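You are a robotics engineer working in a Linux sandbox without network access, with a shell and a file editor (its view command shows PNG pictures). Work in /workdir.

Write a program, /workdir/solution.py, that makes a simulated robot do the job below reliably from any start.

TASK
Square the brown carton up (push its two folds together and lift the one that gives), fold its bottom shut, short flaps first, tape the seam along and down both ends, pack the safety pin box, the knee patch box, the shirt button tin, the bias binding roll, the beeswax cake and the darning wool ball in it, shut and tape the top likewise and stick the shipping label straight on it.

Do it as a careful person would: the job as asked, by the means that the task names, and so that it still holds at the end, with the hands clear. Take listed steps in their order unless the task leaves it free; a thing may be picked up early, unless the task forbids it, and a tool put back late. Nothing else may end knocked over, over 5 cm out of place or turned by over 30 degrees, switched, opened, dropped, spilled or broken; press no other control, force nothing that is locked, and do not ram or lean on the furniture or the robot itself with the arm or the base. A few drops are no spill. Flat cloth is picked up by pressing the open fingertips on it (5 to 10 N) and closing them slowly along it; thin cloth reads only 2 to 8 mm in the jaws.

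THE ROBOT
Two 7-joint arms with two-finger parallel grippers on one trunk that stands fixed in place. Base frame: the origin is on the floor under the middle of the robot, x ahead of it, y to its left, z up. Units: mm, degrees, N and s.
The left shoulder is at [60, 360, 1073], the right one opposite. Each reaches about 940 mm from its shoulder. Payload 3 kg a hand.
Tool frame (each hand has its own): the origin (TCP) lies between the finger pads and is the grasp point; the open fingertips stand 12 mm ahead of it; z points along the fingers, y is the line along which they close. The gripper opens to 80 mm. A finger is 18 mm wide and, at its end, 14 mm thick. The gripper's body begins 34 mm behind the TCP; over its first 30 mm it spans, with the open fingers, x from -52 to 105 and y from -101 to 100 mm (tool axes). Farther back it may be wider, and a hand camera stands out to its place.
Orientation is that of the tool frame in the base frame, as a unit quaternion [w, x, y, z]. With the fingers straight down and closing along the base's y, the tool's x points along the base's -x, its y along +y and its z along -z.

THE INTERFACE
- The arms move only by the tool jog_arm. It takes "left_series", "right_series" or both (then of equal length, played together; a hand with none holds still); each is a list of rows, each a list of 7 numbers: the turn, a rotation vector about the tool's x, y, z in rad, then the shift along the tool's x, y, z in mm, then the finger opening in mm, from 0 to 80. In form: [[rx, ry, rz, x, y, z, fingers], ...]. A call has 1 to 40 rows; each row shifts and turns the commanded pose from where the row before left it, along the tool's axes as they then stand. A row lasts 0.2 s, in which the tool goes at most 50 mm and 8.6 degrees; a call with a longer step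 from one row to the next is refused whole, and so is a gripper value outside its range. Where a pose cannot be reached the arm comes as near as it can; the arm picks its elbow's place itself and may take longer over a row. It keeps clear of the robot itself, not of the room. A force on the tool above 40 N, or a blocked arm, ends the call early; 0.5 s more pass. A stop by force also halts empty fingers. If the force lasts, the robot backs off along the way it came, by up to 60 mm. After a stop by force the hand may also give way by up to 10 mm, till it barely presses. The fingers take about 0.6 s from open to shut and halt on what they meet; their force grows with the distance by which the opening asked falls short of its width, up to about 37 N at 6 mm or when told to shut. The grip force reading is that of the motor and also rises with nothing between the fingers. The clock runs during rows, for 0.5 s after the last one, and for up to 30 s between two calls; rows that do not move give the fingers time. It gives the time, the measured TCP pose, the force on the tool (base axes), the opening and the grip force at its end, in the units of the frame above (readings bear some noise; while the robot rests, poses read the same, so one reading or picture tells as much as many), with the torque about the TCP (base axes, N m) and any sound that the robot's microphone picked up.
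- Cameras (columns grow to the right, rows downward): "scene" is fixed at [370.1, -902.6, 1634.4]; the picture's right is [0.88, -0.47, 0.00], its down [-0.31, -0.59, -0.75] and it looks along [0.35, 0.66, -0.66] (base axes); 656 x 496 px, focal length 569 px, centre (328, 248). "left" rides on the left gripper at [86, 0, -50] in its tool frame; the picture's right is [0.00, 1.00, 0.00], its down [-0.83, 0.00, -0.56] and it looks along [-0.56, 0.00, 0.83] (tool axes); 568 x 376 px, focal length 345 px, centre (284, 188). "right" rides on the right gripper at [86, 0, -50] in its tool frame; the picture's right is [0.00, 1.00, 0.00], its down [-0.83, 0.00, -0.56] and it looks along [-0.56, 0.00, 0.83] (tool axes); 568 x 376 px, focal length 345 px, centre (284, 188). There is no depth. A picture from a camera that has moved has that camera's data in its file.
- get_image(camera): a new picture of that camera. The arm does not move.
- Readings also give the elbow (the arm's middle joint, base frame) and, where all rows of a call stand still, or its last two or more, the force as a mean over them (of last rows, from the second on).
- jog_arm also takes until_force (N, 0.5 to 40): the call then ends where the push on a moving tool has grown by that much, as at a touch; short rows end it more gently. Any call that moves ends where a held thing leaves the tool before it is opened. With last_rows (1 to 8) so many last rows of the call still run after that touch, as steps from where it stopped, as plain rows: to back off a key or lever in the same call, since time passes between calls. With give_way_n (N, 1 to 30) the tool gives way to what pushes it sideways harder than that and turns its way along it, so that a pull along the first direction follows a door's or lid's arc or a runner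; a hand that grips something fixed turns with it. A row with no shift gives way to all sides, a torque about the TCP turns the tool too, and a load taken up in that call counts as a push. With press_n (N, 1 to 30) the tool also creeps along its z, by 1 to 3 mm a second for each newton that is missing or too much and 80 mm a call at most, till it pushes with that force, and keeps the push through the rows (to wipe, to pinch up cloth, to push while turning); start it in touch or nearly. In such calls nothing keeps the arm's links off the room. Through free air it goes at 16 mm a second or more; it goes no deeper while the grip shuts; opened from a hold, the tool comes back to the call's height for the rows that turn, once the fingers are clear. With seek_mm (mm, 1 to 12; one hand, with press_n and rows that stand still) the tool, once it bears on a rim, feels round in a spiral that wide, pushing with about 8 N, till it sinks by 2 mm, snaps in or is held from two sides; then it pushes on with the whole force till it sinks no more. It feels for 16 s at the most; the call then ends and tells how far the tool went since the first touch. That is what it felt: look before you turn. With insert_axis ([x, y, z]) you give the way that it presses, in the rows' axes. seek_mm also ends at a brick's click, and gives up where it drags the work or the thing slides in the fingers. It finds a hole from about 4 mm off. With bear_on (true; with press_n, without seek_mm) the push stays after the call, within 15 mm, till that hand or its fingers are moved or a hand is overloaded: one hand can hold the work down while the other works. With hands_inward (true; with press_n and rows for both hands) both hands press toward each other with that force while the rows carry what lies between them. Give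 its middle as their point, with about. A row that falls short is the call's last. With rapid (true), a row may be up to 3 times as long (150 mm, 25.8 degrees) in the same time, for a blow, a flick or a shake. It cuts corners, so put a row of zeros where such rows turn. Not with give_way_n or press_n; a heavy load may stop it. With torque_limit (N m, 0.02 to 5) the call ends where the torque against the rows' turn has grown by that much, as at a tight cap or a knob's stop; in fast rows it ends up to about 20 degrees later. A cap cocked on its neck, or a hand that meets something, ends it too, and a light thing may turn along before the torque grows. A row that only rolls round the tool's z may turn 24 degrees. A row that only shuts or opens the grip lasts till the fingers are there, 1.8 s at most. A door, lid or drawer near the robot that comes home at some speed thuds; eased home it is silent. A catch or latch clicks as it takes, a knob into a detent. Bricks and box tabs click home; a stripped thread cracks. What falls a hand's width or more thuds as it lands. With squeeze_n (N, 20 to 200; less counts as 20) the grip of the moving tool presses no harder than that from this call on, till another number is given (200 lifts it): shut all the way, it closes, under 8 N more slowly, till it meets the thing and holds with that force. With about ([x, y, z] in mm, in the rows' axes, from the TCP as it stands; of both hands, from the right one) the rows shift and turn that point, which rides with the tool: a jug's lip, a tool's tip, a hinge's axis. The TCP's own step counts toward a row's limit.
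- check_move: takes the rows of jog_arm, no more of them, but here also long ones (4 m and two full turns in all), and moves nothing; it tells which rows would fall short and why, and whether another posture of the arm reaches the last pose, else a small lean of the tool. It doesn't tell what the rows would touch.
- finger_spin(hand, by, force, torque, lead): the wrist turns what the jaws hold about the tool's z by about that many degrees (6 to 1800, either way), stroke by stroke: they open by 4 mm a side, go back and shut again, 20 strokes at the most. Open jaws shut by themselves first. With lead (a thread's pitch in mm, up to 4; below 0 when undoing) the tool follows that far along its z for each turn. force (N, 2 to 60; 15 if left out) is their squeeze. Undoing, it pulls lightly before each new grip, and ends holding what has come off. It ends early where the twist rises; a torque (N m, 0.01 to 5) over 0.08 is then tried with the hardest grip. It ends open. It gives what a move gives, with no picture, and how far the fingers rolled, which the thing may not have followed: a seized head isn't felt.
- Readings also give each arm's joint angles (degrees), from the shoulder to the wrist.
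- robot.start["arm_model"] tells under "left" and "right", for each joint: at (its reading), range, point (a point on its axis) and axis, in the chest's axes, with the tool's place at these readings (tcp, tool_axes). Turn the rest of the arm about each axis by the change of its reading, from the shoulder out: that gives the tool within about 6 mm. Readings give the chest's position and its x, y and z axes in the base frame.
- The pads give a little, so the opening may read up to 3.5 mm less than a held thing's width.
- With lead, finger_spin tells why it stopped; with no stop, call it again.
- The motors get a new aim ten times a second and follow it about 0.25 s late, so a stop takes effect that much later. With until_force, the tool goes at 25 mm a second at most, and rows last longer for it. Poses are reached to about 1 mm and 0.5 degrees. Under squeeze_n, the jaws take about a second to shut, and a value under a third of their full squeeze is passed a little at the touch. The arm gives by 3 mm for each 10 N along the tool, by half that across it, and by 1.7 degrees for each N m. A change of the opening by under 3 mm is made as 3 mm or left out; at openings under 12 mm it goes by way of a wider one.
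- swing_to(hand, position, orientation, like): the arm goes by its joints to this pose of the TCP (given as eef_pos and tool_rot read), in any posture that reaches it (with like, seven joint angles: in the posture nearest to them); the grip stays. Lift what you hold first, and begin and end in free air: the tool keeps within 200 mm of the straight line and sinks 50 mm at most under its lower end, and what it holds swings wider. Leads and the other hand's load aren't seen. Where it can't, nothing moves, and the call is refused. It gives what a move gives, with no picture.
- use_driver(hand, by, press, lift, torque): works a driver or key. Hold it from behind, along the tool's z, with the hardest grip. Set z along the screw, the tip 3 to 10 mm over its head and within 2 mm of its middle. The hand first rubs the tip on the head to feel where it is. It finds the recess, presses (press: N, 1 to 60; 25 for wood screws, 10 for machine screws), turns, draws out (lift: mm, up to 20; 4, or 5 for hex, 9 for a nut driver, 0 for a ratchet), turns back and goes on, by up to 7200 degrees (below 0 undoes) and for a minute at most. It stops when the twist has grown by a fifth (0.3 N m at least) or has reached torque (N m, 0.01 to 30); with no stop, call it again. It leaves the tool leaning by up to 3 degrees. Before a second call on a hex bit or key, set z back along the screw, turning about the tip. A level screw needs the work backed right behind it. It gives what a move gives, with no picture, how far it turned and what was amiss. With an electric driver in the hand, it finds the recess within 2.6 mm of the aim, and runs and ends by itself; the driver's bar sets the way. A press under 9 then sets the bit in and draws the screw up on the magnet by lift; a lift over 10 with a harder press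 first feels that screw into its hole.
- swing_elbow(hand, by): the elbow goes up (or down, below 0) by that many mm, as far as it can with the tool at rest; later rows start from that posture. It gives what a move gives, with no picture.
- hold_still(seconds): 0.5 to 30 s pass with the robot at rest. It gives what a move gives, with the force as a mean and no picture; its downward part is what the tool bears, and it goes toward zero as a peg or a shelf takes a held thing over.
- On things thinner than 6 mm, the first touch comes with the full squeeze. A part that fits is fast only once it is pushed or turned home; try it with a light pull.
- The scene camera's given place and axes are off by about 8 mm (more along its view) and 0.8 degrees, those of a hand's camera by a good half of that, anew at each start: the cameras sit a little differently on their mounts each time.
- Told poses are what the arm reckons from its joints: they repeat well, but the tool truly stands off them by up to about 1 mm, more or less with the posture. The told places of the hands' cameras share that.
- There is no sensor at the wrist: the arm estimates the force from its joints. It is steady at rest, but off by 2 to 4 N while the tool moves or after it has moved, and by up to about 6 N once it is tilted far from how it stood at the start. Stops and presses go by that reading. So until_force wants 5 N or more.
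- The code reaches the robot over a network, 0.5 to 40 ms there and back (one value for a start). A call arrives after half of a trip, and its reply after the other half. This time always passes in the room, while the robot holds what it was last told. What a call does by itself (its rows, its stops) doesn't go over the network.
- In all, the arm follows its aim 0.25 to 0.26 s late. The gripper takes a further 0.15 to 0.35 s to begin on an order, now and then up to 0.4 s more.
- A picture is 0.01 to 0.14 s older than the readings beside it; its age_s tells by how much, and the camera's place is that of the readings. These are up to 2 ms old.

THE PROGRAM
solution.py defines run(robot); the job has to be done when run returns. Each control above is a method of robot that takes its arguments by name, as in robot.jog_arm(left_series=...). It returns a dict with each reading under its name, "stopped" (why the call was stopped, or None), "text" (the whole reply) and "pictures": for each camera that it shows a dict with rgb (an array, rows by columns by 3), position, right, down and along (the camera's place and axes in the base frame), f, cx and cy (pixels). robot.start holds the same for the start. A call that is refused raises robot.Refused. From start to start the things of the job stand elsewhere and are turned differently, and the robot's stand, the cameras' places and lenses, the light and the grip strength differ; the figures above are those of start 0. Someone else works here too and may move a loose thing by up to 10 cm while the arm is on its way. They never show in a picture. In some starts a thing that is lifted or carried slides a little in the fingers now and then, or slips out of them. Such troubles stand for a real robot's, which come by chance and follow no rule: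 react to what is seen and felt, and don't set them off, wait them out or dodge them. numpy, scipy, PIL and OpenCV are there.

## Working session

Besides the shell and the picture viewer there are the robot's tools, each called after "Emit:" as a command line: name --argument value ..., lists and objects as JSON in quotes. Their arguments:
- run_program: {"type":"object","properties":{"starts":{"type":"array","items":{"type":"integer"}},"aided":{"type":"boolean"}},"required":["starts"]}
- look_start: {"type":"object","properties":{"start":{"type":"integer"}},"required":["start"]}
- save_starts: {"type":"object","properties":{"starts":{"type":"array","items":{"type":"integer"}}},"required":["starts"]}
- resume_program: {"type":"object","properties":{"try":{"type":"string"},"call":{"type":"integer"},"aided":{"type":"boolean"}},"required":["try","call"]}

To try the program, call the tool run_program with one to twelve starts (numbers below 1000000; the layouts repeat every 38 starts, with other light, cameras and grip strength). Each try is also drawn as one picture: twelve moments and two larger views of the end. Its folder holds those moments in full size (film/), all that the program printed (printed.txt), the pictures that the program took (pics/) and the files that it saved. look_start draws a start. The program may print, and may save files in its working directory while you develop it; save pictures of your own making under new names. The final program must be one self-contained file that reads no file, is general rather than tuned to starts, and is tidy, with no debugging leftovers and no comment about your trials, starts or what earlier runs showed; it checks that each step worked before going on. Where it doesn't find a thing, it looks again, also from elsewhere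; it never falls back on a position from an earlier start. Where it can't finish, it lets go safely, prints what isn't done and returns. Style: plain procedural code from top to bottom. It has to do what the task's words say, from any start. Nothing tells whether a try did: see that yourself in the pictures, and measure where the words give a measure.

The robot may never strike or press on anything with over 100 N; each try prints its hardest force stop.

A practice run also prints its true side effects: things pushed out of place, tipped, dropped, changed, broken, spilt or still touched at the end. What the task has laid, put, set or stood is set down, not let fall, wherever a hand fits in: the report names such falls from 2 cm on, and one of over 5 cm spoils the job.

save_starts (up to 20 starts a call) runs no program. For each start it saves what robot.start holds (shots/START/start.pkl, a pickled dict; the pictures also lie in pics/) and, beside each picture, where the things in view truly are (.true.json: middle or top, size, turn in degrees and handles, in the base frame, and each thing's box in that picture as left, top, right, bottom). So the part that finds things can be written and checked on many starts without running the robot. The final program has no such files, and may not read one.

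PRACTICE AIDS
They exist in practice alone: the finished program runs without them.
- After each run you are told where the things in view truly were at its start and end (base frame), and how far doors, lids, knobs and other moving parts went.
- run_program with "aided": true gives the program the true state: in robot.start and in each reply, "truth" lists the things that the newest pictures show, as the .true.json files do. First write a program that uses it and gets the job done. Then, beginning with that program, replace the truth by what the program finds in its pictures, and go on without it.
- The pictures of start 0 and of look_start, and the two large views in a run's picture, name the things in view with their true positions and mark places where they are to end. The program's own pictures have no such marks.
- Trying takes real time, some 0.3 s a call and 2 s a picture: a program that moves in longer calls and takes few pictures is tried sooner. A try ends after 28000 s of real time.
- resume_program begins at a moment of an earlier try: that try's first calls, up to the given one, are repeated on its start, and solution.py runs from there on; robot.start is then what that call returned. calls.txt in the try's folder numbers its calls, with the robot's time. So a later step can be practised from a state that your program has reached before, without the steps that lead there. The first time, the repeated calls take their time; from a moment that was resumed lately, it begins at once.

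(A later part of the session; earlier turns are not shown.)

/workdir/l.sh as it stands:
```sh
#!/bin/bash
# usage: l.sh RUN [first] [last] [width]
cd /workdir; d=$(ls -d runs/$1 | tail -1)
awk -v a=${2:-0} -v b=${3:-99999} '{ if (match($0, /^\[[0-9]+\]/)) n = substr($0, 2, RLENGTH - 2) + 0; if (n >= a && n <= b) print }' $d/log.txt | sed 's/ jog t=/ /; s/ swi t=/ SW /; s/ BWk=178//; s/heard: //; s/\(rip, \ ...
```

Emit:
run_program --starts '[42,45,46,48,50,51,52,53,55,56,72,75]' --aided false

```text
start 42: the program ran to its end; ended at 841 s after 392 calls; force stops 0; side effects: none; picture: runs/092_start42/film.png
truly, at the start (base frame, mm): brown carton middle [672.0, -91.0, 882.0], turned -97.0 degrees; safety pin box middle [698.0, 365.0, 896.0], turned -84.0 degrees; brown carton inside top [633.0, -86.0, 958.0], turned -97.0 degrees; knee patch box middle [702.0, 273.0, 898.0], turned -92.0 degrees; shirt button tin middle [706.0, 181.0, 897.0], turned -84.0 degrees; bias binding roll middle [790.0, 369.0, 899.0], turned -92.0 degrees; beeswax cake middle [794.0, 277.0, 896.0], turned -84.0 degrees; darning wool ball middle [798.0, 185.0, 901.0], turned -92.0 degrees; shipping label middle [621.0, -604.0, 955.0], turned -68.0 degrees; brown carton back wall middle [652.0, -240.0, 891.0], turned to 178.0 degrees (shut 90.0, open 0.0); brown carton back bottom flap middle [569.0, -229.0, 891.0], turned to 0.0 degrees (shut 90.0, open 0.0); brown carton back top flap middle [735.0, -251.0, 891.0], turned to 0.0 degrees (shut 90.0, open 0.0); brown carton right bottom flap middle [568.0, -264.0, 884.0], turned to -0.0 degrees (shut 90.0, open 0.0); brown carton front bottom flap middle [589.0, -80.0, 882.0], turned to 0.0 degrees (shut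 90.0, open 0.0); teal tape gun middle [651.0, -428.0, 909.0], turned -3.0 degrees; brown carton left wall middle [676.0, -56.0, 888.0], turned to 2.0 degrees (shut 90.0, open 0.0)
truly, at the end (base frame, mm): brown carton middle [673.0, -15.0, 927.0], turned -84.0 degrees; shipping label middle [598.0, -21.0, 975.0], turned 6.0 degrees; repair ticket middle [570.0, 510.0, 881.0], turned -90.0 degrees; gummed tape dispenser lever middle [705.0, 672.0, 1066.0], turned to -0.0 degrees (shut 0.0, open 65.0); teal tape gun middle [652.0, -428.0, 909.0], turned -3.0 degrees; rubber stamp middle [670.0, 510.0, 919.0], turned -90.0 degrees; label feeder middle [645.0, -594.0, 917.0], turned -68.0 degrees
truly, parts that move: brown carton back wall turns from 90 (shut) to 0 (open) degrees: 178 at the start, 89.6 to 178 on the way, 90.1 at the end; brown carton back bottom flap turns from 90 (shut) to 0 (open) degrees: 0 at the start, -12.7 to 90.3 on the way, 90 at the end; brown carton back top flap turns from 90 (shut) to 0 (open) degrees: 0 at the start, -109.3 to 90.3 on the way, 90.3 at the end; brown carton right bottom flap turns from 90 (shut) to 0 (open) degrees: -0 at the start, -0 to 90 on the way, 89.7 at the end; brown carton front bottom flap turns from 90 (shut) to 0 (open) degrees: 0 at the start, -6.8 to 90.3 on the way, 90 at the end; brown carton left wall turns from 90 (shut) to 0 (open) degrees: 2 at the start, 2 to 90.4 on the way, 89.9 at the end; brown carton right wall turns from 90 (shut) to 0 (open) degrees: 2 at the start, 2 to 90.4 on the way, 89.9 at the end; brown carton left top flap turns from 90 (shut) to 0 (open) degrees: 0 at the start, -47.1 to 90 on the way, 90 at the end
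ALL DONE

start 45: the program ran to its end; ended at 836 s after 397 calls; force stops 0; side effects: none; picture: runs/092_start45/film.png
truly, at the start (base frame, mm): brown carton middle [685.0, -10.0, 882.0], turned -90.0 degrees; safety pin box middle [737.0, 239.0, 896.0], turned 14.0 degrees; brown carton inside top [645.0, -10.0, 958.0], turned -90.0 degrees; knee patch box middle [827.0, 256.0, 898.0], turned 6.0 degrees; shirt button tin middle [918.0, 273.0, 897.0], turned 14.0 degrees; bias binding roll middle [720.0, 330.0, 899.0], turned 6.0 degrees; beeswax cake middle [811.0, 347.0, 896.0], turned 14.0 degrees; darning wool ball middle [901.0, 363.0, 901.0], turned 6.0 degrees; shipping label middle [634.0, -510.0, 955.0], turned -90.0 degrees; brown carton back bottom flap middle [601.0, -160.0, 891.0], turned to 0.0 degrees (shut 90.0, open 0.0); brown carton right bottom flap middle [605.0, -195.0, 884.0], turned to -0.0 degrees (shut 90.0, open 0.0); brown carton back wall middle [685.0, -160.0, 891.0], turned to 178.0 degrees (shut 90.0, open 0.0); brown carton right wall middle [685.0, -195.0, 884.0], turned to 2.0 degrees (shut 90.0, open 0.0); brown carton front bottom flap middle [601.0, -10.0, 882.0], turned to 0.0 degrees (shut 90.0, open 0.0); brown carton left bottom flap middle [605.0, 25.0, 888.0], turned to 0.0 degrees (shut 90.0, open 0.0); brown carton back top flap middle [769.0, -160.0, 891.0], turned to 0.0 degrees (shut 90.0, open 0.0)
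truly, at the end (base frame, mm): brown carton middle [686.0, -1.0, 927.0], turned -83.0 degrees; shipping label middle [610.0, -13.0, 975.0], turned 7.0 degrees; label feeder middle [660.0, -510.0, 917.0], turned -90.0 degrees; repair ticket middle [620.0, 560.0, 881.0], turned -90.0 degrees
truly, parts that move: brown carton back bottom flap turns from 90 (shut) to 0 (open) degrees: 0 at the start, -10.9 to 90.2 on the way, 90 at the end; brown carton right bottom flap turns from 90 (shut) to 0 (open) degrees: -0 at the start, -0 to 90 on the way, 89.7 at the end; brown carton back wall turns from 90 (shut) to 0 (open) degrees: 178 at the start, 89.6 to 178 on the way, 90.3 at the end; brown carton right wall turns from 90 (shut) to 0 (open) degrees: 2 at the start, 2 to 90.4 on the way, 89.7 at the end; brown carton front bottom flap turns from 90 (shut) to 0 (open) degrees: 0 at the start, -7.2 to 90.3 on the way, 90 at the end; brown carton left bottom flap turns from 90 (shut) to 0 (open) degrees: 0 at the start, 0 to 90 on the way, 89.7 at the end; brown carton back top flap turns from 90 (shut) to 0 (open) degrees: 0 at the start, -108.5 to 90.3 on the way, 90.3 at the end; brown carton right top flap turns from 90 (shut) to 0 (open) degrees: -0 at the start, -47.2 to 90 on the way, 90 at the end
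ALL DONE

start 46: the program ran to its end; ended at 274 s after 124 calls; force stops 0; side effects: kit box back bottom is still touched; kit box front bottom is still touched; picture: runs/092_start46/film.png
truly, at the start (base frame, mm): brown carton middle [655.0, 56.0, 882.0], turned -54.0 degrees; safety pin box middle [681.0, 374.0, 896.0], turned -27.0 degrees; brown carton inside top [623.0, 32.0, 958.0], turned -54.0 degrees; knee patch box middle [760.0, 327.0, 898.0], turned -35.0 degrees; shirt button tin middle [839.0, 280.0, 897.0], turned -27.0 degrees; bias binding roll middle [728.0, 453.0, 899.0], turned -35.0 degrees; beeswax cake middle [807.0, 406.0, 896.0], turned -27.0 degrees; darning wool ball middle [886.0, 359.0, 901.0], turned -35.0 degrees; shipping label middle [668.0, -505.0, 955.0], turned -89.0 degrees; brown carton back bottom flap middle [675.0, -115.0, 891.0], turned to 0.0 degrees (shut 90.0, open 0.0); brown carton back wall middle [743.0, -66.0, 891.0], turned to 178.0 degrees (shut 90.0, open 0.0); brown carton right bottom flap middle [699.0, -141.0, 884.0], turned to -0.0 degrees (shut 90.0, open 0.0); brown carton front bottom flap middle [587.0, 6.0, 882.0], turned to 0.0 degrees (shut 90.0, open 0.0); brown carton left bottom flap middle [570.0, 37.0, 888.0], turned to 0.0 degrees (shut 90.0, open 0.0); brown carton back top flap middle [811.0, -16.0, 891.0], turned to 0.0 degrees (shut 90.0, open 0.0); brown carton left wall middle [635.0, 84.0, 888.0], turned to 2.0 degrees (shut 90.0, open 0.0)
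truly, at the end (base frame, mm): brown carton middle [538.0, -31.0, 1001.0], turned -79.0 degrees; brown carton inside top [613.0, -16.0, 1041.0], turned -79.0 degrees; knee patch box middle [760.0, 327.0, 898.0], turned -35.0 degrees; shipping label middle [668.0, -505.0, 955.0], turned -89.0 degrees; brown carton left bottom flap middle [599.0, 56.0, 1043.0], turned to 90.0 degrees (shut 90.0, open 0.0); brown carton left wall middle [592.0, 94.0, 1001.0], turned to 90.2 degrees (shut 90.0, open 0.0); brown carton back bottom flap middle [651.0, -8.0, 1047.0], turned to 90.3 degrees (shut 90.0, open 0.0); brown carton front bottom flap middle [575.0, -24.0, 1047.0], turned to 90.3 degrees (shut 90.0, open 0.0); brown carton back wall middle [689.0, -1.0, 1001.0], turned to 89.8 degrees (shut 90.0, open 0.0); brown carton left top flap middle [592.0, 95.0, 922.0], turned to -1.3 degrees (shut 90.0, open 0.0); brown carton right bottom flap middle [627.0, -88.0, 1043.0], turned to 90.0 degrees (shut 90.0, open 0.0); brown carton back top flap middle [688.0, -1.0, 918.0], turned to 1.3 degrees (shut 90.0, open 0.0); brown carton front top flap middle [538.0, -31.0, 918.0], turned to 0.6 degrees (shut 90.0, open 0.0); brown carton right wall middle [635.0, -126.0, 1001.0], turned to 90.2 degrees (shut 90.0, open 0.0); brown carton right top flap middle [634.0, -125.0, 922.0], turned to 1.2 degrees (shut 90.0, open 0.0); teal tape gun middle [729.0, -338.0, 909.0], turned 7.0 degrees
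truly, parts that move: brown carton back bottom flap turns from 90 (shut) to 0 (open) degrees: 0 at the start, -11.6 to 90.3 on the way, 90.3 at the end; brown carton back wall turns from 90 (shut) to 0 (open) degrees: 178 at the start, 89.6 to 178 on the way, 89.8 at the end; brown carton right bottom flap turns from 90 (shut) to 0 (open) degrees: -0 at the start, -0 to 90 on the way, 90 at the end; brown carton front bottom flap turns from 90 (shut) to 0 (open) degrees: 0 at the start, -6.8 to 90.3 on the way, 90.3 at the end; brown carton left bottom flap turns from 90 (shut) to 0 (open) degrees: 0 at the start, 0 to 90 on the way, 90 at the end; brown carton back top flap turns from 90 (shut) to 0 (open) degrees: 0 at the start, -0.9 to 1.5 on the way, 1.3 at the end; brown carton left wall turns from 90 (shut) to 0 (open) degrees: 2 at the start, 2 to 90.4 on the way, 90.2 at the end; brown carton front top flap turns from 90 (shut) to 0 (open) degrees: 0 at the start, 0 to 1.4 on the way, 0.6 at the end
TROUBLE in taping the bottom the fingers did not get the tape gun

start 48: the program ran to its end; ended at 835 s after 389 calls; force stops 0; side effects: none; picture: runs/092_start48/film.png
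truly, at the start (base frame, mm): brown carton middle [603.0, 37.0, 882.0], turned -98.0 degrees; safety pin box middle [723.0, 326.0, 896.0], turned 170.0 degrees; brown carton inside top [564.0, 42.0, 958.0], turned -98.0 degrees; knee patch box middle [634.0, 349.0, 898.0], turned 162.0 degrees; shirt button tin middle [545.0, 372.0, 897.0], turned 170.0 degrees; bias binding roll middle [701.0, 237.0, 899.0], turned 162.0 degrees; beeswax cake middle [611.0, 260.0, 896.0], turned 170.0 degrees; darning wool ball middle [522.0, 283.0, 901.0], turned 162.0 degrees; shipping label middle [559.0, -489.0, 955.0], turned -72.0 degrees; order tray middle [623.0, 304.0, 887.0], turned 166.0 degrees; brown carton back bottom flap middle [499.0, -100.0, 891.0], turned to 0.0 degrees (shut 90.0, open 0.0); brown carton back wall middle [582.0, -112.0, 891.0], turned to 178.0 degrees (shut 90.0, open 0.0); brown carton front bottom flap middle [520.0, 48.0, 882.0], turned to 0.0 degrees (shut 90.0, open 0.0); brown carton left bottom flap middle [529.0, 83.0, 888.0], turned to 0.0 degrees (shut 90.0, open 0.0); brown carton left wall middle [608.0, 71.0, 888.0], turned to 2.0 degrees (shut 90.0, open 0.0); rubber stamp middle [620.0, 610.0, 919.0], turned -90.0 degrees
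truly, at the end (base frame, mm): brown carton middle [671.0, 9.0, 927.0], turned -82.0 degrees; shipping label middle [594.0, -1.0, 975.0], turned 7.0 degrees; label feeder middle [584.0, -481.0, 917.0], turned -72.0 degrees; repair ticket middle [520.0, 610.0, 881.0], turned -90.0 degrees; teal tape gun middle [622.0, -316.0, 909.0], turned 0.0 degrees; rubber stamp middle [620.0, 610.0, 919.0], turned -90.0 degrees; order tray middle [623.0, 305.0, 887.0], turned 166.0 degrees; button packet middle [510.0, -670.0, 883.0], turned -90.0 degrees; gummed tape dispenser lever middle [655.0, 772.0, 1066.0], turned to -0.0 degrees (shut 0.0, open 65.0)
truly, parts that move: brown carton back bottom flap turns from 90 (shut) to 0 (open) degrees: 0 at the start, -11.7 to 90.3 on the way, 90 at the end; brown carton back wall turns from 90 (shut) to 0 (open) degrees: 178 at the start, 89.6 to 178 on the way, 90 at the end; brown carton front bottom flap turns from 90 (shut) to 0 (open) degrees: 0 at the start, -7 to 90.3 on the way, 90 at the end; brown carton left bottom flap turns from 90 (shut) to 0 (open) degrees: 0 at the start, 0 to 90 on the way, 89.7 at the end; brown carton left wall turns from 90 (shut) to 0 (open) degrees: 2 at the start, 2 to 90.4 on the way, 90 at the end; brown carton back top flap turns from 90 (shut) to 0 (open) degrees: 0 at the start, -109.7 to 90.3 on the way, 90.3 at the end; brown carton front top flap turns from 90 (shut) to 0 (open) degrees: 0 at the start, -109.6 to 90.3 on the way, 90.3 at the end; gummed tape dispenser lever turns from 0 (shut) to 65 (open) degrees: -0 at the start, -0 to -0 on the way, -0 at the end
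ALL DONE

start 50: the program ran to its end; ended at 869 s after 410 calls; force stops 0; side effects: none; picture: runs/092_start50/film.png
truly, at the start (base frame, mm): brown carton middle [548.0, -1.0, 882.0], turned -82.0 degrees; safety pin box middle [579.0, 362.0, 896.0], turned -41.0 degrees; brown carton inside top [509.0, -7.0, 958.0], turned -82.0 degrees; knee patch box middle [644.0, 296.0, 898.0], turned -49.0 degrees; shirt button tin middle [709.0, 231.0, 897.0], turned -41.0 degrees; bias binding roll middle [645.0, 426.0, 899.0], turned -49.0 degrees; beeswax cake middle [709.0, 361.0, 896.0], turned -41.0 degrees; darning wool ball middle [774.0, 295.0, 901.0], turned -49.0 degrees; shipping label middle [589.0, -507.0, 955.0], turned -67.0 degrees; brown carton back wall middle [570.0, -149.0, 891.0], turned to 178.0 degrees (shut 90.0, open 0.0); brown carton back top flap middle [653.0, -137.0, 891.0], turned to 0.0 degrees (shut 90.0, open 0.0); brown carton right wall middle [575.0, -184.0, 884.0], turned to 2.0 degrees (shut 90.0, open 0.0); brown carton back bottom flap middle [487.0, -161.0, 891.0], turned to 0.0 degrees (shut 90.0, open 0.0); brown carton right bottom flap middle [496.0, -195.0, 884.0], turned to -0.0 degrees (shut 90.0, open 0.0); teal tape gun middle [611.0, -323.0, 909.0], turned 4.0 degrees; brown carton front top flap middle [631.0, 11.0, 882.0], turned to 0.0 degrees (shut 90.0, open 0.0)
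truly, at the end (base frame, mm): brown carton middle [671.0, 9.0, 927.0], turned -82.0 degrees; shipping label middle [595.0, -2.0, 975.0], turned 8.0 degrees; label feeder middle [613.0, -497.0, 917.0], turned -67.0 degrees; teal tape gun middle [613.0, -323.0, 909.0], turned 4.0 degrees; repair ticket middle [520.0, 610.0, 881.0], turned -90.0 degrees; rubber stamp middle [620.0, 610.0, 919.0], turned -90.0 degrees; button packet middle [510.0, -670.0, 883.0], turned -90.0 degrees; order tray middle [680.0, 336.0, 887.0], turned -44.0 degrees; gummed tape dispenser lever middle [655.0, 772.0, 1066.0], turned to -0.0 degrees (shut 0.0, open 65.0)
truly, parts that move: brown carton back wall turns from 90 (shut) to 0 (open) degrees: 178 at the start, 89.6 to 178 on the way, 89.9 at the end; brown carton back top flap turns from 90 (shut) to 0 (open) degrees: 0 at the start, -109.9 to 90.3 on the way, 90.3 at the end; brown carton right wall turns from 90 (shut) to 0 (open) degrees: 2 at the start, 2 to 90.4 on the way, 90.1 at the end; brown carton back bottom flap turns from 90 (shut) to 0 (open) degrees: 0 at the start, -11.1 to 90.3 on the way, 90 at the end; brown carton right bottom flap turns from 90 (shut) to 0 (open) degrees: -0 at the start, -0 to 90 on the way, 89.7 at the end; brown carton front top flap turns from 90 (shut) to 0 (open) degrees: 0 at the start, -109 to 90.3 on the way, 90.3 at the end; brown carton left top flap turns from 90 (shut) to 0 (open) degrees: 0 at the start, -47.6 to 90 on the way, 90 at the end; brown carton front bottom flap turns from 90 (shut) to 0 (open) degrees: 0 at the start, -6.8 to 90.3 on the way, 90 at the end
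ALL DONE

start 51: the program ran to its end; ended at 1051 s after 522 calls; force stops 0; side effects: kit tray was pushed out of place; picture: runs/092_start51/film.png
truly, at the start (base frame, mm): brown carton middle [554.0, 33.0, 882.0], turned -63.0 degrees; safety pin box middle [758.0, 421.0, 896.0], turned -143.0 degrees; brown carton inside top [519.0, 14.0, 958.0], turned -63.0 degrees; knee patch box middle [681.0, 371.0, 898.0], turned -151.0 degrees; shirt button tin middle [604.0, 320.0, 897.0], turned -143.0 degrees; bias binding roll middle [808.0, 344.0, 899.0], turned -151.0 degrees; beeswax cake middle [731.0, 293.0, 896.0], turned -143.0 degrees; darning wool ball middle [654.0, 243.0, 901.0], turned -151.0 degrees; shipping label middle [582.0, -505.0, 955.0], turned -111.0 degrees; order tray middle [706.0, 332.0, 887.0], turned -147.0 degrees; brown carton back wall middle [623.0, -100.0, 891.0], turned to 178.0 degrees (shut 90.0, open 0.0); brown carton back top flap middle [697.0, -62.0, 891.0], turned to 0.0 degrees (shut 90.0, open 0.0); brown carton back bottom flap middle [548.0, -139.0, 891.0], turned to 0.0 degrees (shut 90.0, open 0.0); brown carton front top flap middle [628.0, 71.0, 882.0], turned to 0.0 degrees (shut 90.0, open 0.0); rubber stamp middle [620.0, 610.0, 919.0], turned -90.0 degrees; brown carton left wall middle [538.0, 64.0, 888.0], turned to 2.0 degrees (shut 90.0, open 0.0)
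truly, at the end (base frame, mm): brown carton middle [672.0, -4.0, 927.0], turned -84.0 degrees; shipping label middle [593.0, -14.0, 975.0], turned 6.0 degrees; label feeder middle [606.0, -515.0, 917.0], turned -111.0 degrees; teal tape gun middle [611.0, -366.0, 909.0], turned -4.0 degrees; repair ticket middle [520.0, 610.0, 881.0], turned -90.0 degrees; rubber stamp middle [620.0, 610.0, 919.0], turned -90.0 degrees; button packet middle [510.0, -670.0, 883.0], turned -90.0 degrees; gummed tape dispenser lever middle [655.0, 772.0, 1066.0], turned to -0.0 degrees (shut 0.0, open 65.0)
truly, parts that move: brown carton back wall turns from 90 (shut) to 0 (open) degrees: 178 at the start, 89.6 to 178 on the way, 90.1 at the end; brown carton back top flap turns from 90 (shut) to 0 (open) degrees: 0 at the start, -110.8 to 90.3 on the way, 90.3 at the end; brown carton back bottom flap turns from 90 (shut) to 0 (open) degrees: 0 at the start, -12.5 to 90.3 on the way, 90 at the end; brown carton front top flap turns from 90 (shut) to 0 (open) degrees: 0 at the start, -107.7 to 90.3 on the way, 90.3 at the end; brown carton left wall turns from 90 (shut) to 0 (open) degrees: 2 at the start, 2 to 90.5 on the way, 89.9 at the end; brown carton left top flap turns from 90 (shut) to 0 (open) degrees: 0 at the start, -47 to 90 on the way, 90 at the end; brown carton front bottom flap turns from 90 (shut) to 0 (open) degrees: 0 at the start, -7 to 90.3 on the way, 90 at the end; brown carton left bottom flap turns from 90 (shut) to 0 (open) degrees: 0 at the start, 0 to 90 on the way, 89.7 at the end
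ALL DONE

start 52: the program ran to its end; ended at 872 s after 402 calls; force stops 1, the hardest at 45 N; side effects: none; picture: runs/092_start52/film.png
truly, at the start (base frame, mm): brown carton middle [535.0, 40.0, 882.0], turned -90.0 degrees; safety pin box middle [463.0, 239.0, 896.0], turned 4.0 degrees; brown carton inside top [495.0, 40.0, 958.0], turned -90.0 degrees; knee patch box middle [555.0, 239.0, 898.0], turned -4.0 degrees; shirt button tin middle [647.0, 239.0, 897.0], turned 4.0 degrees; bias binding roll middle [463.0, 331.0, 899.0], turned -4.0 degrees; beeswax cake middle [555.0, 331.0, 896.0], turned 4.0 degrees; darning wool ball middle [647.0, 331.0, 901.0], turned -4.0 degrees; shipping label middle [484.0, -460.0, 955.0], turned -90.0 degrees; order tray middle [555.0, 285.0, 887.0], turned 0.0 degrees; brown carton back top flap middle [619.0, -110.0, 891.0], turned to 0.0 degrees (shut 90.0, open 0.0); brown carton right top flap middle [615.0, -145.0, 884.0], turned to -0.0 degrees (shut 90.0, open 0.0); brown carton back wall middle [535.0, -110.0, 891.0], turned to 178.0 degrees (shut 90.0, open 0.0); brown carton right wall middle [535.0, -145.0, 884.0], turned to 2.0 degrees (shut 90.0, open 0.0); teal tape gun middle [560.0, -319.0, 909.0], turned 0.0 degrees; brown carton back bottom flap middle [451.0, -110.0, 891.0], turned to 0.0 degrees (shut 90.0, open 0.0)
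truly, at the end (base frame, mm): brown carton middle [671.0, 7.0, 927.0], turned -82.0 degrees; shipping label middle [595.0, -4.0, 975.0], turned 7.0 degrees; label feeder middle [510.0, -460.0, 917.0], turned -90.0 degrees; teal tape gun middle [565.0, -320.0, 909.0], turned -8.0 degrees; rubber stamp middle [570.0, 610.0, 919.0], turned -90.0 degrees; order tray middle [552.0, 280.0, 887.0], turned -2.0 degrees; gummed tape dispenser lever middle [605.0, 772.0, 1066.0], turned to -0.0 degrees (shut 0.0, open 65.0); button packet middle [460.0, -670.0, 883.0], turned -90.0 degrees
truly, parts that move: brown carton back top flap turns from 90 (shut) to 0 (open) degrees: 0 at the start, -120.7 to 90.3 on the way, 90.3 at the end; brown carton right top flap turns from 90 (shut) to 0 (open) degrees: -0 at the start, -47.5 to 90 on the way, 90 at the end; brown carton back wall turns from 90 (shut) to 0 (open) degrees: 178 at the start, 89.5 to 178 on the way, 89.9 at the end; brown carton right wall turns from 90 (shut) to 0 (open) degrees: 2 at the start, 2 to 90.5 on the way, 90.1 at the end; brown carton back bottom flap turns from 90 (shut) to 0 (open) degrees: 0 at the start, -10.8 to 90.3 on the way, 90 at the end; brown carton right bottom flap turns from 90 (shut) to 0 (open) degrees: -0 at the start, -0 to 90 on the way, 89.7 at the end; brown carton front top flap turns from 90 (shut) to 0 (open) degrees: 0 at the start, -143.2 to 90.3 on the way, 90.3 at the end; brown carton left top flap turns from 90 (shut) to 0 (open) degrees: 0 at the start, -47.2 to 90 on the way, 90 at the end
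Once more: a hand met something.
ALL DONE

start 53: the program ran to its end; ended at 888 s after 417 calls; force stops 0; side effects: none; picture: runs/092_start53/film.png
truly, at the start (base frame, mm): brown carton middle [578.0, 26.0, 882.0], turned -72.0 degrees; safety pin box middle [594.0, 458.0, 896.0], turned -96.0 degrees; brown carton inside top [540.0, 14.0, 958.0], turned -72.0 degrees; knee patch box middle [579.0, 367.0, 898.0], turned -104.0 degrees; shirt button tin middle [563.0, 276.0, 897.0], turned -96.0 degrees; bias binding roll middle [685.0, 442.0, 899.0], turned -104.0 degrees; beeswax cake middle [670.0, 352.0, 896.0], turned -96.0 degrees; darning wool ball middle [654.0, 261.0, 901.0], turned -104.0 degrees; shipping label middle [567.0, -489.0, 955.0], turned -97.0 degrees; order tray middle [624.0, 359.0, 887.0], turned -100.0 degrees; brown carton back wall middle [623.0, -117.0, 891.0], turned to 178.0 degrees (shut 90.0, open 0.0); brown carton back bottom flap middle [543.0, -142.0, 891.0], turned to 0.0 degrees (shut 90.0, open 0.0); brown carton back top flap middle [703.0, -92.0, 891.0], turned to 0.0 degrees (shut 90.0, open 0.0); brown carton left wall middle [567.0, 59.0, 888.0], turned to 2.0 degrees (shut 90.0, open 0.0); brown carton right bottom flap middle [557.0, -175.0, 884.0], turned to -0.0 degrees (shut 90.0, open 0.0); brown carton front bottom flap middle [498.0, 1.0, 882.0], turned to 0.0 degrees (shut 90.0, open 0.0)
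truly, at the end (base frame, mm): brown carton middle [671.0, 6.0, 927.0], turned -82.0 degrees; shipping label middle [597.0, -1.0, 975.0], turned 8.0 degrees; label feeder middle [593.0, -492.0, 917.0], turned -97.0 degrees; teal tape gun middle [598.0, -318.0, 909.0], turned -4.0 degrees; order tray middle [624.0, 359.0, 887.0], turned -100.0 degrees; button packet middle [510.0, -670.0, 883.0], turned -90.0 degrees; gummed tape dispenser lever middle [655.0, 772.0, 1066.0], turned to -0.0 degrees (shut 0.0, open 65.0)
truly, parts that move: brown carton back wall turns from 90 (shut) to 0 (open) degrees: 178 at the start, 89.6 to 178 on the way, 90 at the end; brown carton back bottom flap turns from 90 (shut) to 0 (open) degrees: 0 at the start, -10.6 to 90.1 on the way, 90 at the end; brown carton back top flap turns from 90 (shut) to 0 (open) degrees: 0 at the start, -110 to 90.3 on the way, 90.3 at the end; brown carton left wall turns from 90 (shut) to 0 (open) degrees: 2 at the start, 2 to 90.4 on the way, 90 at the end; brown carton right bottom flap turns from 90 (shut) to 0 (open) degrees: -0 at the start, -0 to 89.9 on the way, 89.7 at the end; brown carton front bottom flap turns from 90 (shut) to 0 (open) degrees: 0 at the start, -6.9 to 90.2 on the way, 90 at the end; brown carton right top flap turns from 90 (shut) to 0 (open) degrees: -0 at the start, -47.3 to 90 on the way, 90 at the end; brown carton right wall turns from 90 (shut) to 0 (open) degrees: 2 at the start, 2 to 90.4 on the way, 90 at the end
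ALL DONE

start 55: the program ran to its end; ended at 834 s after 387 calls; force stops 0; side effects: none; picture: runs/092_start55/film.png
truly, at the start (base frame, mm): brown carton middle [690.0, -13.0, 882.0], turned -60.0 degrees; safety pin box middle [820.0, 352.0, 896.0], turned -164.0 degrees; brown carton inside top [656.0, -33.0, 958.0], turned -60.0 degrees; knee patch box middle [730.0, 333.0, 898.0], turned -172.0 degrees; shirt button tin middle [640.0, 314.0, 897.0], turned -164.0 degrees; bias binding roll middle [839.0, 262.0, 899.0], turned -172.0 degrees; beeswax cake middle [749.0, 243.0, 896.0], turned -164.0 degrees; darning wool ball middle [659.0, 224.0, 901.0], turned -172.0 degrees; shipping label middle [687.0, -560.0, 955.0], turned -73.0 degrees; brown carton left bottom flap middle [603.0, -23.0, 888.0], turned to 0.0 degrees (shut 90.0, open 0.0); brown carton front bottom flap middle [617.0, -55.0, 882.0], turned to 0.0 degrees (shut 90.0, open 0.0); brown carton back bottom flap middle [693.0, -184.0, 891.0], turned to 0.0 degrees (shut 90.0, open 0.0); order tray middle [740.0, 288.0, 887.0], turned -168.0 degrees; brown carton right bottom flap middle [714.0, -213.0, 884.0], turned to -0.0 degrees (shut 90.0, open 0.0); brown carton left wall middle [672.0, 18.0, 888.0], turned to 2.0 degrees (shut 90.0, open 0.0); brown carton back wall middle [765.0, -142.0, 891.0], turned to 178.0 degrees (shut 90.0, open 0.0)
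truly, at the end (base frame, mm): brown carton middle [686.0, -7.0, 927.0], turned -84.0 degrees; shipping label middle [611.0, -13.0, 975.0], turned 6.0 degrees; repair ticket middle [620.0, 560.0, 881.0], turned -90.0 degrees; label feeder middle [712.0, -552.0, 917.0], turned -73.0 degrees
truly, parts that move: brown carton left bottom flap turns from 90 (shut) to 0 (open) degrees: 0 at the start, 0 to 90 on the way, 89.7 at the end; brown carton front bottom flap turns from 90 (shut) to 0 (open) degrees: 0 at the start, -6.5 to 90.3 on the way, 90 at the end; brown carton back bottom flap turns from 90 (shut) to 0 (open) degrees: 0 at the start, -12.5 to 90.3 on the way, 90 at the end; brown carton right bottom flap turns from 90 (shut) to 0 (open) degrees: -0 at the start, -0 to 90 on the way, 89.7 at the end; brown carton left wall turns from 90 (shut) to 0 (open) degrees: 2 at the start, 2 to 90.4 on the way, 89.8 at the end; brown carton back wall turns from 90 (shut) to 0 (open) degrees: 178 at the start, 89.6 to 178 on the way, 90.2 at the end; brown carton back top flap turns from 90 (shut) to 0 (open) degrees: 0 at the start, -109.2 to 90.3 on the way, 90.3 at the end; brown carton front top flap turns from 90 (shut) to 0 (open) degrees: 0 at the start, -109.3 to 90.3 on the way, 90.3 at the end
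ALL DONE

start 56: the program ran to its end; ended at 120 s after 62 calls; force stops 0; side effects: none; picture: runs/092_start56/film.png
truly, at the start (base frame, mm): brown carton middle [595.0, -21.0, 882.0], turned -54.0 degrees; safety pin box middle [615.0, 292.0, 896.0], turned -18.0 degrees; brown carton inside top [563.0, -44.0, 958.0], turned -54.0 degrees; knee patch box middle [701.0, 258.0, 898.0], turned -26.0 degrees; shirt button tin middle [786.0, 223.0, 897.0], turned -18.0 degrees; bias binding roll middle [650.0, 377.0, 899.0], turned -26.0 degrees; beeswax cake middle [735.0, 343.0, 896.0], turned -18.0 degrees; darning wool ball middle [820.0, 309.0, 901.0], turned -26.0 degrees; shipping label middle [577.0, -530.0, 955.0], turned -103.0 degrees; brown carton back bottom flap middle [616.0, -191.0, 891.0], turned to 0.0 degrees (shut 90.0, open 0.0); brown carton back wall middle [683.0, -141.0, 891.0], turned to 178.0 degrees (shut 90.0, open 0.0); teal tape gun middle [647.0, -373.0, 909.0], turned 5.0 degrees; brown carton back top flap middle [751.0, -92.0, 891.0], turned to 0.0 degrees (shut 90.0, open 0.0); brown carton front bottom flap middle [527.0, -70.0, 882.0], turned to 0.0 degrees (shut 90.0, open 0.0); order tray middle [718.0, 300.0, 887.0], turned -22.0 degrees; brown carton left bottom flap middle [509.0, -40.0, 888.0], turned to 0.0 degrees (shut 90.0, open 0.0)
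truly, at the end (base frame, mm): brown carton middle [654.0, -18.0, 882.0], turned -79.0 degrees; safety pin box middle [615.0, 292.0, 896.0], turned -18.0 degrees; brown carton inside top [615.0, -26.0, 958.0], turned -79.0 degrees; knee patch box middle [701.0, 258.0, 898.0], turned -26.0 degrees; shirt button tin middle [786.0, 223.0, 897.0], turned -18.0 degrees; bias binding roll middle [650.0, 377.0, 899.0], turned -26.0 degrees; beeswax cake middle [735.0, 343.0, 896.0], turned -18.0 degrees; darning wool ball middle [820.0, 309.0, 901.0], turned -26.0 degrees; shipping label middle [577.0, -530.0, 955.0], turned -103.0 degrees; brown carton back bottom flap middle [595.0, -153.0, 975.0], turned to -0.0 degrees (shut 90.0, open 0.0); brown carton front bottom flap middle [572.0, -34.0, 882.0], turned to 0.0 degrees (shut 90.0, open 0.0); brown carton left bottom flap middle [566.0, 16.0, 930.0], turned to -0.0 degrees (shut 90.0, open 0.0); brown carton right bottom flap middle [608.0, -202.0, 927.0], turned to -0.0 degrees (shut 90.0, open 0.0); brown carton back wall middle [677.0, -136.0, 975.0], turned to 143.6 degrees (shut 90.0, open 0.0); brown carton left wall middle [644.0, 32.0, 930.0], turned to 36.4 degrees (shut 90.0, open 0.0); brown carton right wall middle [687.0, -186.0, 927.0], turned to 36.4 degrees (shut 90.0, open 0.0)
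truly, parts that move: brown carton back bottom flap turns from 90 (shut) to 0 (open) degrees: 0 at the start, 0 to 0 on the way, -0 at the end; brown carton back wall turns from 90 (shut) to 0 (open) degrees: 178 at the start, 118.4 to 178 on the way, 143.6 at the end; brown carton back top flap turns from 90 (shut) to 0 (open) degrees: 0 at the start, 0 to 0 on the way, -0 at the end; brown carton front bottom flap turns from 90 (shut) to 0 (open) degrees: 0 at the start, 0 to 0 on the way, 0 at the end; brown carton left bottom flap turns from 90 (shut) to 0 (open) degrees: 0 at the start, 0 to 0 on the way, -0 at the end; brown carton left wall turns from 90 (shut) to 0 (open) degrees: 2 at the start, 2 to 61.6 on the way, 36.4 at the end; brown carton front top flap turns from 90 (shut) to 0 (open) degrees: 0 at the start, 0 to 0 on the way, 0 at the end; gummed tape dispenser lever turns from 0 (shut) to 65 (open) degrees: -0 at the start, -0 to -0 on the way, -0 at the end
TROUBLE in standing it on end a pose was out of reach

start 72: the program ran to its end; ended at 130 s after 62 calls; force stops 0; side effects: none; picture: runs/092_start72/film.png
truly, at the start (base frame, mm): brown carton middle [707.0, -126.0, 882.0], turned -100.0 degrees; safety pin box middle [656.0, 89.0, 896.0], turned 6.0 degrees; brown carton inside top [668.0, -119.0, 958.0], turned -100.0 degrees; knee patch box middle [748.0, 92.0, 898.0], turned -2.0 degrees; shirt button tin middle [840.0, 95.0, 897.0], turned 6.0 degrees; bias binding roll middle [653.0, 181.0, 899.0], turned -2.0 degrees; beeswax cake middle [745.0, 184.0, 896.0], turned 6.0 degrees; darning wool ball middle [837.0, 187.0, 901.0], turned -2.0 degrees; brown carton back bottom flap middle [598.0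, -259.0, 891.0], turned to 0.0 degrees (shut 90.0, open 0.0); order tray middle [746.0, 138.0, 887.0], turned 2.0 degrees; brown carton back wall middle [681.0, -274.0, 891.0], turned to 178.0 degrees (shut 90.0, open 0.0); brown carton back top flap middle [763.0, -288.0, 891.0], turned to 0.0 degrees (shut 90.0, open 0.0); brown carton front bottom flap middle [624.0, -112.0, 882.0], turned to 0.0 degrees (shut 90.0, open 0.0); brown carton left bottom flap middle [634.0, -78.0, 888.0], turned to 0.0 degrees (shut 90.0, open 0.0); brown carton left wall middle [713.0, -92.0, 888.0], turned to 2.0 degrees (shut 90.0, open 0.0); repair ticket middle [670.0, 460.0, 881.0], turned -90.0 degrees
truly, at the end (base frame, mm): safety pin box middle [672.0, 116.0, 896.0], turned 13.0 degrees; brown carton inside top [627.0, -136.0, 958.0], turned -75.0 degrees; knee patch box middle [763.0, 129.0, 898.0], turned 4.0 degrees; shirt button tin middle [854.0, 142.0, 897.0], turned 12.0 degrees; bias binding roll middle [659.0, 207.0, 899.0], turned 5.0 degrees; beeswax cake middle [750.0, 220.0, 896.0], turned 12.0 degrees; darning wool ball middle [841.0, 234.0, 901.0], turned 4.0 degrees; shipping label middle [641.0, -643.0, 955.0], turned -74.0 degrees; brown carton back top flap middle [785.0, -249.0, 891.0], turned to 0.0 degrees (shut 90.0, open 0.0); brown carton back wall middle [704.0, -271.0, 891.0], turned to 178.0 degrees (shut 90.0, open 0.0); brown carton front top flap middle [746.0, -104.0, 882.0], turned to 0.1 degrees (shut 90.0, open 0.0); brown carton left top flap middle [733.0, -71.0, 888.0], turned to 0.0 degrees (shut 90.0, open 0.0); brown carton left wall middle [656.0, -92.0, 888.0], turned to 2.0 degrees (shut 90.0, open 0.0); brown carton back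 bottom flap middle [623.0, -293.0, 891.0], turned to 0.4 degrees (shut 90.0, open 0.0); teal tape gun middle [774.0, -470.0, 909.0], turned 1.0 degrees; brown carton front bottom flap middle [584.0, -148.0, 882.0], turned to 0.1 degrees (shut 90.0, open 0.0)
truly, parts that move: brown carton back bottom flap turns from 90 (shut) to 0 (open) degrees: 0 at the start, 0 to 0.5 on the way, 0.4 at the end; brown carton back wall turns from 90 (shut) to 0 (open) degrees: 178 at the start, 178 to 178 on the way, 178 at the end; brown carton back top flap turns from 90 (shut) to 0 (open) degrees: 0 at the start, 0 to 0 on the way, 0 at the end; brown carton front bottom flap turns from 90 (shut) to 0 (open) degrees: 0 at the start, 0 to 0.1 on the way, 0.1 at the end; brown carton left bottom flap turns from 90 (shut) to 0 (open) degrees: 0 at the start, 0 to 0 on the way, 0 at the end; brown carton left wall turns from 90 (shut) to 0 (open) degrees: 2 at the start, 2 to 2 on the way, 2 at the end; brown carton front top flap turns from 90 (shut) to 0 (open) degrees: 0 at the start, 0 to 0.1 on the way, 0.1 at the end; brown carton left top flap turns from 90 (shut) to 0 (open) degrees: 0 at the start, 0 to 0 on the way, 0 at the end
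TROUBLE in squaring the carton up no posture reaches a pose

start 75: the program ran to its end; ended at 127 s after 62 calls; force stops 0; side effects: none; picture: runs/092_start75/film.png
truly, at the start (base frame, mm): brown carton middle [735.0, -60.0, 882.0], turned -90.0 degrees; safety pin box middle [831.0, 372.0, 896.0], turned -84.0 degrees; brown carton inside top [695.0, -60.0, 958.0], turned -90.0 degrees; knee patch box middle [834.0, 280.0, 898.0], turned -92.0 degrees; shirt button tin middle [837.0, 188.0, 897.0], turned -84.0 degrees; bias binding roll middle [923.0, 375.0, 899.0], turned -92.0 degrees; beeswax cake middle [926.0, 283.0, 896.0], turned -84.0 degrees; darning wool ball middle [929.0, 191.0, 901.0], turned -92.0 degrees; shipping label middle [684.0, -560.0, 955.0], turned -90.0 degrees; brown carton back bottom flap middle [651.0, -210.0, 891.0], turned to 0.0 degrees (shut 90.0, open 0.0); brown carton right bottom flap middle [655.0, -245.0, 884.0], turned to -0.0 degrees (shut 90.0, open 0.0); brown carton back wall middle [735.0, -210.0, 891.0], turned to 178.0 degrees (shut 90.0, open 0.0); brown carton front bottom flap middle [651.0, -60.0, 882.0], turned to 0.0 degrees (shut 90.0, open 0.0); brown carton left bottom flap middle [655.0, -25.0, 888.0], turned to 0.0 degrees (shut 90.0, open 0.0); brown carton left wall middle [735.0, -25.0, 888.0], turned to 2.0 degrees (shut 90.0, open 0.0); brown carton back top flap middle [819.0, -210.0, 891.0], turned to 0.0 degrees (shut 90.0, open 0.0)
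truly, at the end (base frame, mm): brown carton middle [740.0, -48.0, 882.0], turned -119.0 degrees; safety pin box middle [833.0, 376.0, 896.0], turned -85.0 degrees; brown carton inside top [705.0, -29.0, 958.0], turned -119.0 degrees; knee patch box middle [835.0, 284.0, 898.0], turned -93.0 degrees; shirt button tin middle [837.0, 192.0, 897.0], turned -85.0 degrees; bias binding roll middle [925.0, 378.0, 899.0], turned -93.0 degrees; beeswax cake middle [927.0, 286.0, 896.0], turned -85.0 degrees; darning wool ball middle [929.0, 194.0, 901.0], turned -93.0 degrees; brown carton right wall middle [651.0, -211.0, 884.0], turned to 2.0 degrees (shut 90.0, open 0.0); brown carton back wall middle [668.0, -180.0, 891.0], turned to 178.0 degrees (shut 90.0, open 0.0); brown carton right bottom flap middle [581.0, -173.0, 884.0], turned to -0.0 degrees (shut 90.0, open 0.0); brown carton right top flap middle [722.0, -249.0, 884.0], turned to 0.0 degrees (shut 90.0, open 0.0); brown carton back bottom flap middle [594.0, -140.0, 891.0], turned to 0.4 degrees (shut 90.0, open 0.0); brown carton back top flap middle [742.0, -220.0, 891.0], turned to 0.0 degrees (shut 90.0, open 0.0); teal tape gun middle [760.0, -419.0, 909.0], turned 0.0 degrees; label feeder middle [710.0, -560.0, 917.0], turned -90.0 degrees
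truly, parts that move: brown carton back bottom flap turns from 90 (shut) to 0 (open) degrees: 0 at the start, 0 to 0.5 on the way, 0.4 at the end; brown carton right bottom flap turns from 90 (shut) to 0 (open) degrees: -0 at the start, -0 to -0 on the way, -0 at the end; brown carton back wall turns from 90 (shut) to 0 (open) degrees: 178 at the start, 178 to 178 on the way, 178 at the end; brown carton front bottom flap turns from 90 (shut) to 0 (open) degrees: 0 at the start, 0 to 0 on the way, 0 at the end; brown carton left bottom flap turns from 90 (shut) to 0 (open) degrees: 0 at the start, 0 to 0 on the way, 0 at the end; brown carton left wall turns from 90 (shut) to 0 (open) degrees: 2 at the start, 2 to 2 on the way, 2 at the end; brown carton back top flap turns from 90 (shut) to 0 (open) degrees: 0 at the start, 0 to 0 on the way, 0 at the end; brown carton right wall turns from 90 (shut) to 0 (open) degrees: 2 at the start, 2 to 2 on the way, 2 at the end
TROUBLE in squaring the carton up no posture reaches a pose
```

```bash
cd /workdir; ./l.sh 092_start46 88 124 170; echo ======; ./l.sh 092_start56 50 62 260
```

```text
[88] fold_shut:997 194 |r 604,-108,1076.8 F=-2.7,-3.4,-3.1 g=14.4
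[89] fold_shut:998 197 |r 598,-313,1213.1 F=0.5,-0.1,-0.6 g=80.0
[90] hold_seam:956 200 |l 606,64,1065.4 F=-0.2,-0.4,8.7 g=34.7
[91] bear_down:942 201 |l 606,64,1063.5 F=-1.2,-0.4,9.1 g=34.7
[92] bear_down:942 201 |l 606,64,1063.4 F=-1.2,-0.3,10.0 g=34.7
[93] bear_down:942 202 |l 606,64,1063.0 F=-1.4,-1.1,12.9 g=34.7
==== 4 taping the bottom call 93 cpu 16 [623.5  -8.9   4.6]
[94] views_of_carton:696 SW 204 |l 606,64,1063.0 F=-0.1,-2.0,12.2 g=34.7 |r 641,-215,1253.4 F=0.0,0.6,-3.3 g=80.0 q=8,7,2,83,10,89,-84
[95] views_of_carton:697 photo right
[96] views_of_carton:696 SW 206 |l 606,64,1063.0 F=-0.7,-0.9,11.6 g=34.7 |r 490,-167,1253.7 F=-0.8,0.6,-1.3 g=80.0 q=22,-21,1,116,5,76,-28
[97] views_of_carton:697 photo right
   fit bottom up [623.5  -8.9   4.6] -> [613.9 -14.7  11. ] shear 89.9 share 0.96 [92. 88. 92. 88.]
[98] take_gun:1096 SW 209 |l 606,64,1063.0 F=-1.3,-1.1,12.5 g=34.7 |r 686,-361,1114.3 F=-2.0,0.6,-0.7 g=80.0 q=-0,12,0,96,0,72,-7
[99] has_moved:583 photo right
   find tape gun None true None
[100] look_down:568 SW 215 |l 606,64,1063.0 F=-2.5,-0.8,11.4 g=34.9 |r 688,-338,1270.4 F=-2.3,0.8,1.1 g=80.0 q=-2,-6,4,109,-1,43,-177
[101] look_down:569 photo right
   find tape gun [ 730.  -337.8    7.2] true None
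[102] take_gun:1096 SW 221 |l 606,64,1063.0 F=-1.9,-0.5,11.9 g=34.9 |r 687,-361,1113.2 F=0.6,1.5,0.1 g=80.0 q=-0,12,-0,96,0,71,-7
[103] has_moved:583 photo right
   find tape gun None true None
[104] look_down:568 SW 227 |l 606,64,1063.0 F=-1.5,0.0,12.5 g=34.9 |r 689,-338,1270.4 F=-0.1,2.1,0.2 g=80.0 q=-2,-6,4,109,-1,43,-177
[105] look_down:569 photo right
   find tape gun [ 729.4 -338.2    7.4] true None
[106] take_gun:1096 SW 233 |l 606,64,1063.0 F=-1.1,0.0,11.8 g=34.9 |r 687,-361,1113.0 F=-0.7,0.6,0.5 g=80.0 q=0,13,-0,96,-0,72,-7
[107] has_moved:583 photo right
   find tape gun None true None
[108] look_down:568 SW 238 |l 606,64,1063.0 F=-1.4,-0.3,12.0 g=34.9 |r 688,-338,1269.9 F=-1.1,1.1,-0.8 g=80.0 q=-2,-6,4,109,-1,44,-177
[109] look_down:569 photo right
   find tape gun [ 729.4 -338.     7.2] true None
[110] take_gun:1096 SW 244 |l 606,64,1063.0 F=-1.2,-0.3,12.2 g=35.0 |r 687,-361,1113.1 F=-0.7,1.4,-1.5 g=80.0 q=0,13,-0,96,0,72,-8
[111] has_moved:583 photo right
   find tape gun None true None
[112] look_down:568 SW 250 |l 606,64,1063.0 F=-1.2,0.1,12.4 g=35.0 |r 688,-338,1269.9 F=0.9,2.6,-0.4 g=80.0 q=-2,-6,4,109,-1,44,-177
[113] look_down:569 photo right
   find tape gun [ 729.5 -338.     7.1] true None
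[114] take_gun:1096 SW 256 |l 606,64,1063.0 F=-1.4,0.5,13.1 g=35.0 |r 687,-362,1113.3 F=0.4,0.6,0.5 g=80.0 q=0,12,-0,96,0,72,-8
[115] has_moved:583 photo right
   find tape gun None true None
[116] look_down:568 SW 261 |l 606,64,1063.0 F=-1.4,0.3,13.0 g=35.0 |r 689,-338,1270.6 F=-1.1,2.2,-1.2 g=80.0 q=-2,-6,4,109,-1,43,-177
[117] look_down:569 photo right
   find tape gun [ 730.2 -337.8    6.9] true None
[118] take_gun:1096 SW 267 |l 606,64,1063.0 F=-1.7,0.2,12.9 g=35.0 |r 688,-361,1113.1 F=-1.1,1.3,-0.8 g=80.0 q=0,13,-1,96,0,71,-7
[119] has_moved:583 photo right
   find tape gun None true None
[120] look_down:568 SW 273 |l 606,64,1063.0 F=-1.1,0.1,12.6 g=35.0 |r 689,-338,1271.0 F=-0.7,0.2,-0.5 g=80.0 q=-2,-6,4,108,-1,44,-177
[121] look_down:569 photo right
   find tape gun [ 729.6 -337.8    7.3] true None
TROUBLE the fingers did not get the tape gun ['do:1486', 'tape_bottom:1412', 'tape_seam:1221']
======
[50] push_folds:830 105 |l 641,50,898.9 F=-0.8,0.8,-0.1 g=40.0 |r 703,-260,1016.7 F=-2.4,-1.1,1.1 g=40.0
[51] push_folds:830 107 |l 632,101,898.6 F=-1.6,1.9,2.3 g=40.0 |r 700,-247,983.4 F=0.7,1.1,1.0 g=40.0
[52] push_folds:831 109 |l 631,101,898.4 F=-1.7,1.2,1.7 g=40.0 |r 705,-271,983.2 F=-0.1,0.3,0.4 g=40.0
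[53] push_folds:832 111 |l 623,142,1091.3 F=1.4,-0.6,-0.4 g=40.0 |r 707,-283,1113.5 F=-1.3,0.5,-0.6 g=40.0
[54] square_up:844 photo left
[55] square_up:844 photo right
   fit lying [664.  -64.5  11.1] -> [669.1 -91.5  10.9] shear 36.0 share 1.00 [ 2. -0. -1. -2.]
==== 2 standing it on end call 55 cpu 13 [669.1 -91.5  10.9]
[56] park:305 SW 114 |l 420,430,1230.2 F=-0.4,-0.7,-1.7 g=40.0 q=-10,-34,-0,128,-0,86,-11
[57] stand_on_end:874 SW 118 |r 510,-107,1123.6 F=0.1,0.1,0.0 g=40.0 q=-3,-25,33,148,-1,15,-67
[58] stand_on_end:875 119 |r 515,-107,993.8 F=-1.5,0.0,1.0 g=60.1 TIGHT r j6=-33
[59] stand_on_end:876 120 |r 522,-106,990.2 F=-2.1,2.0,0.7 g=60.1 TIGHT r j6=-33 <right hand out of reach, approached as far as the arm can: row 2 (row 2: joint 6 at its end (1 is at the shoulder); short by 12.0 mm and 1.0 degrees)>
TROUBLE a pose was out of reach ['do:1486', 'stand_on_end:876', 'move:219']
```

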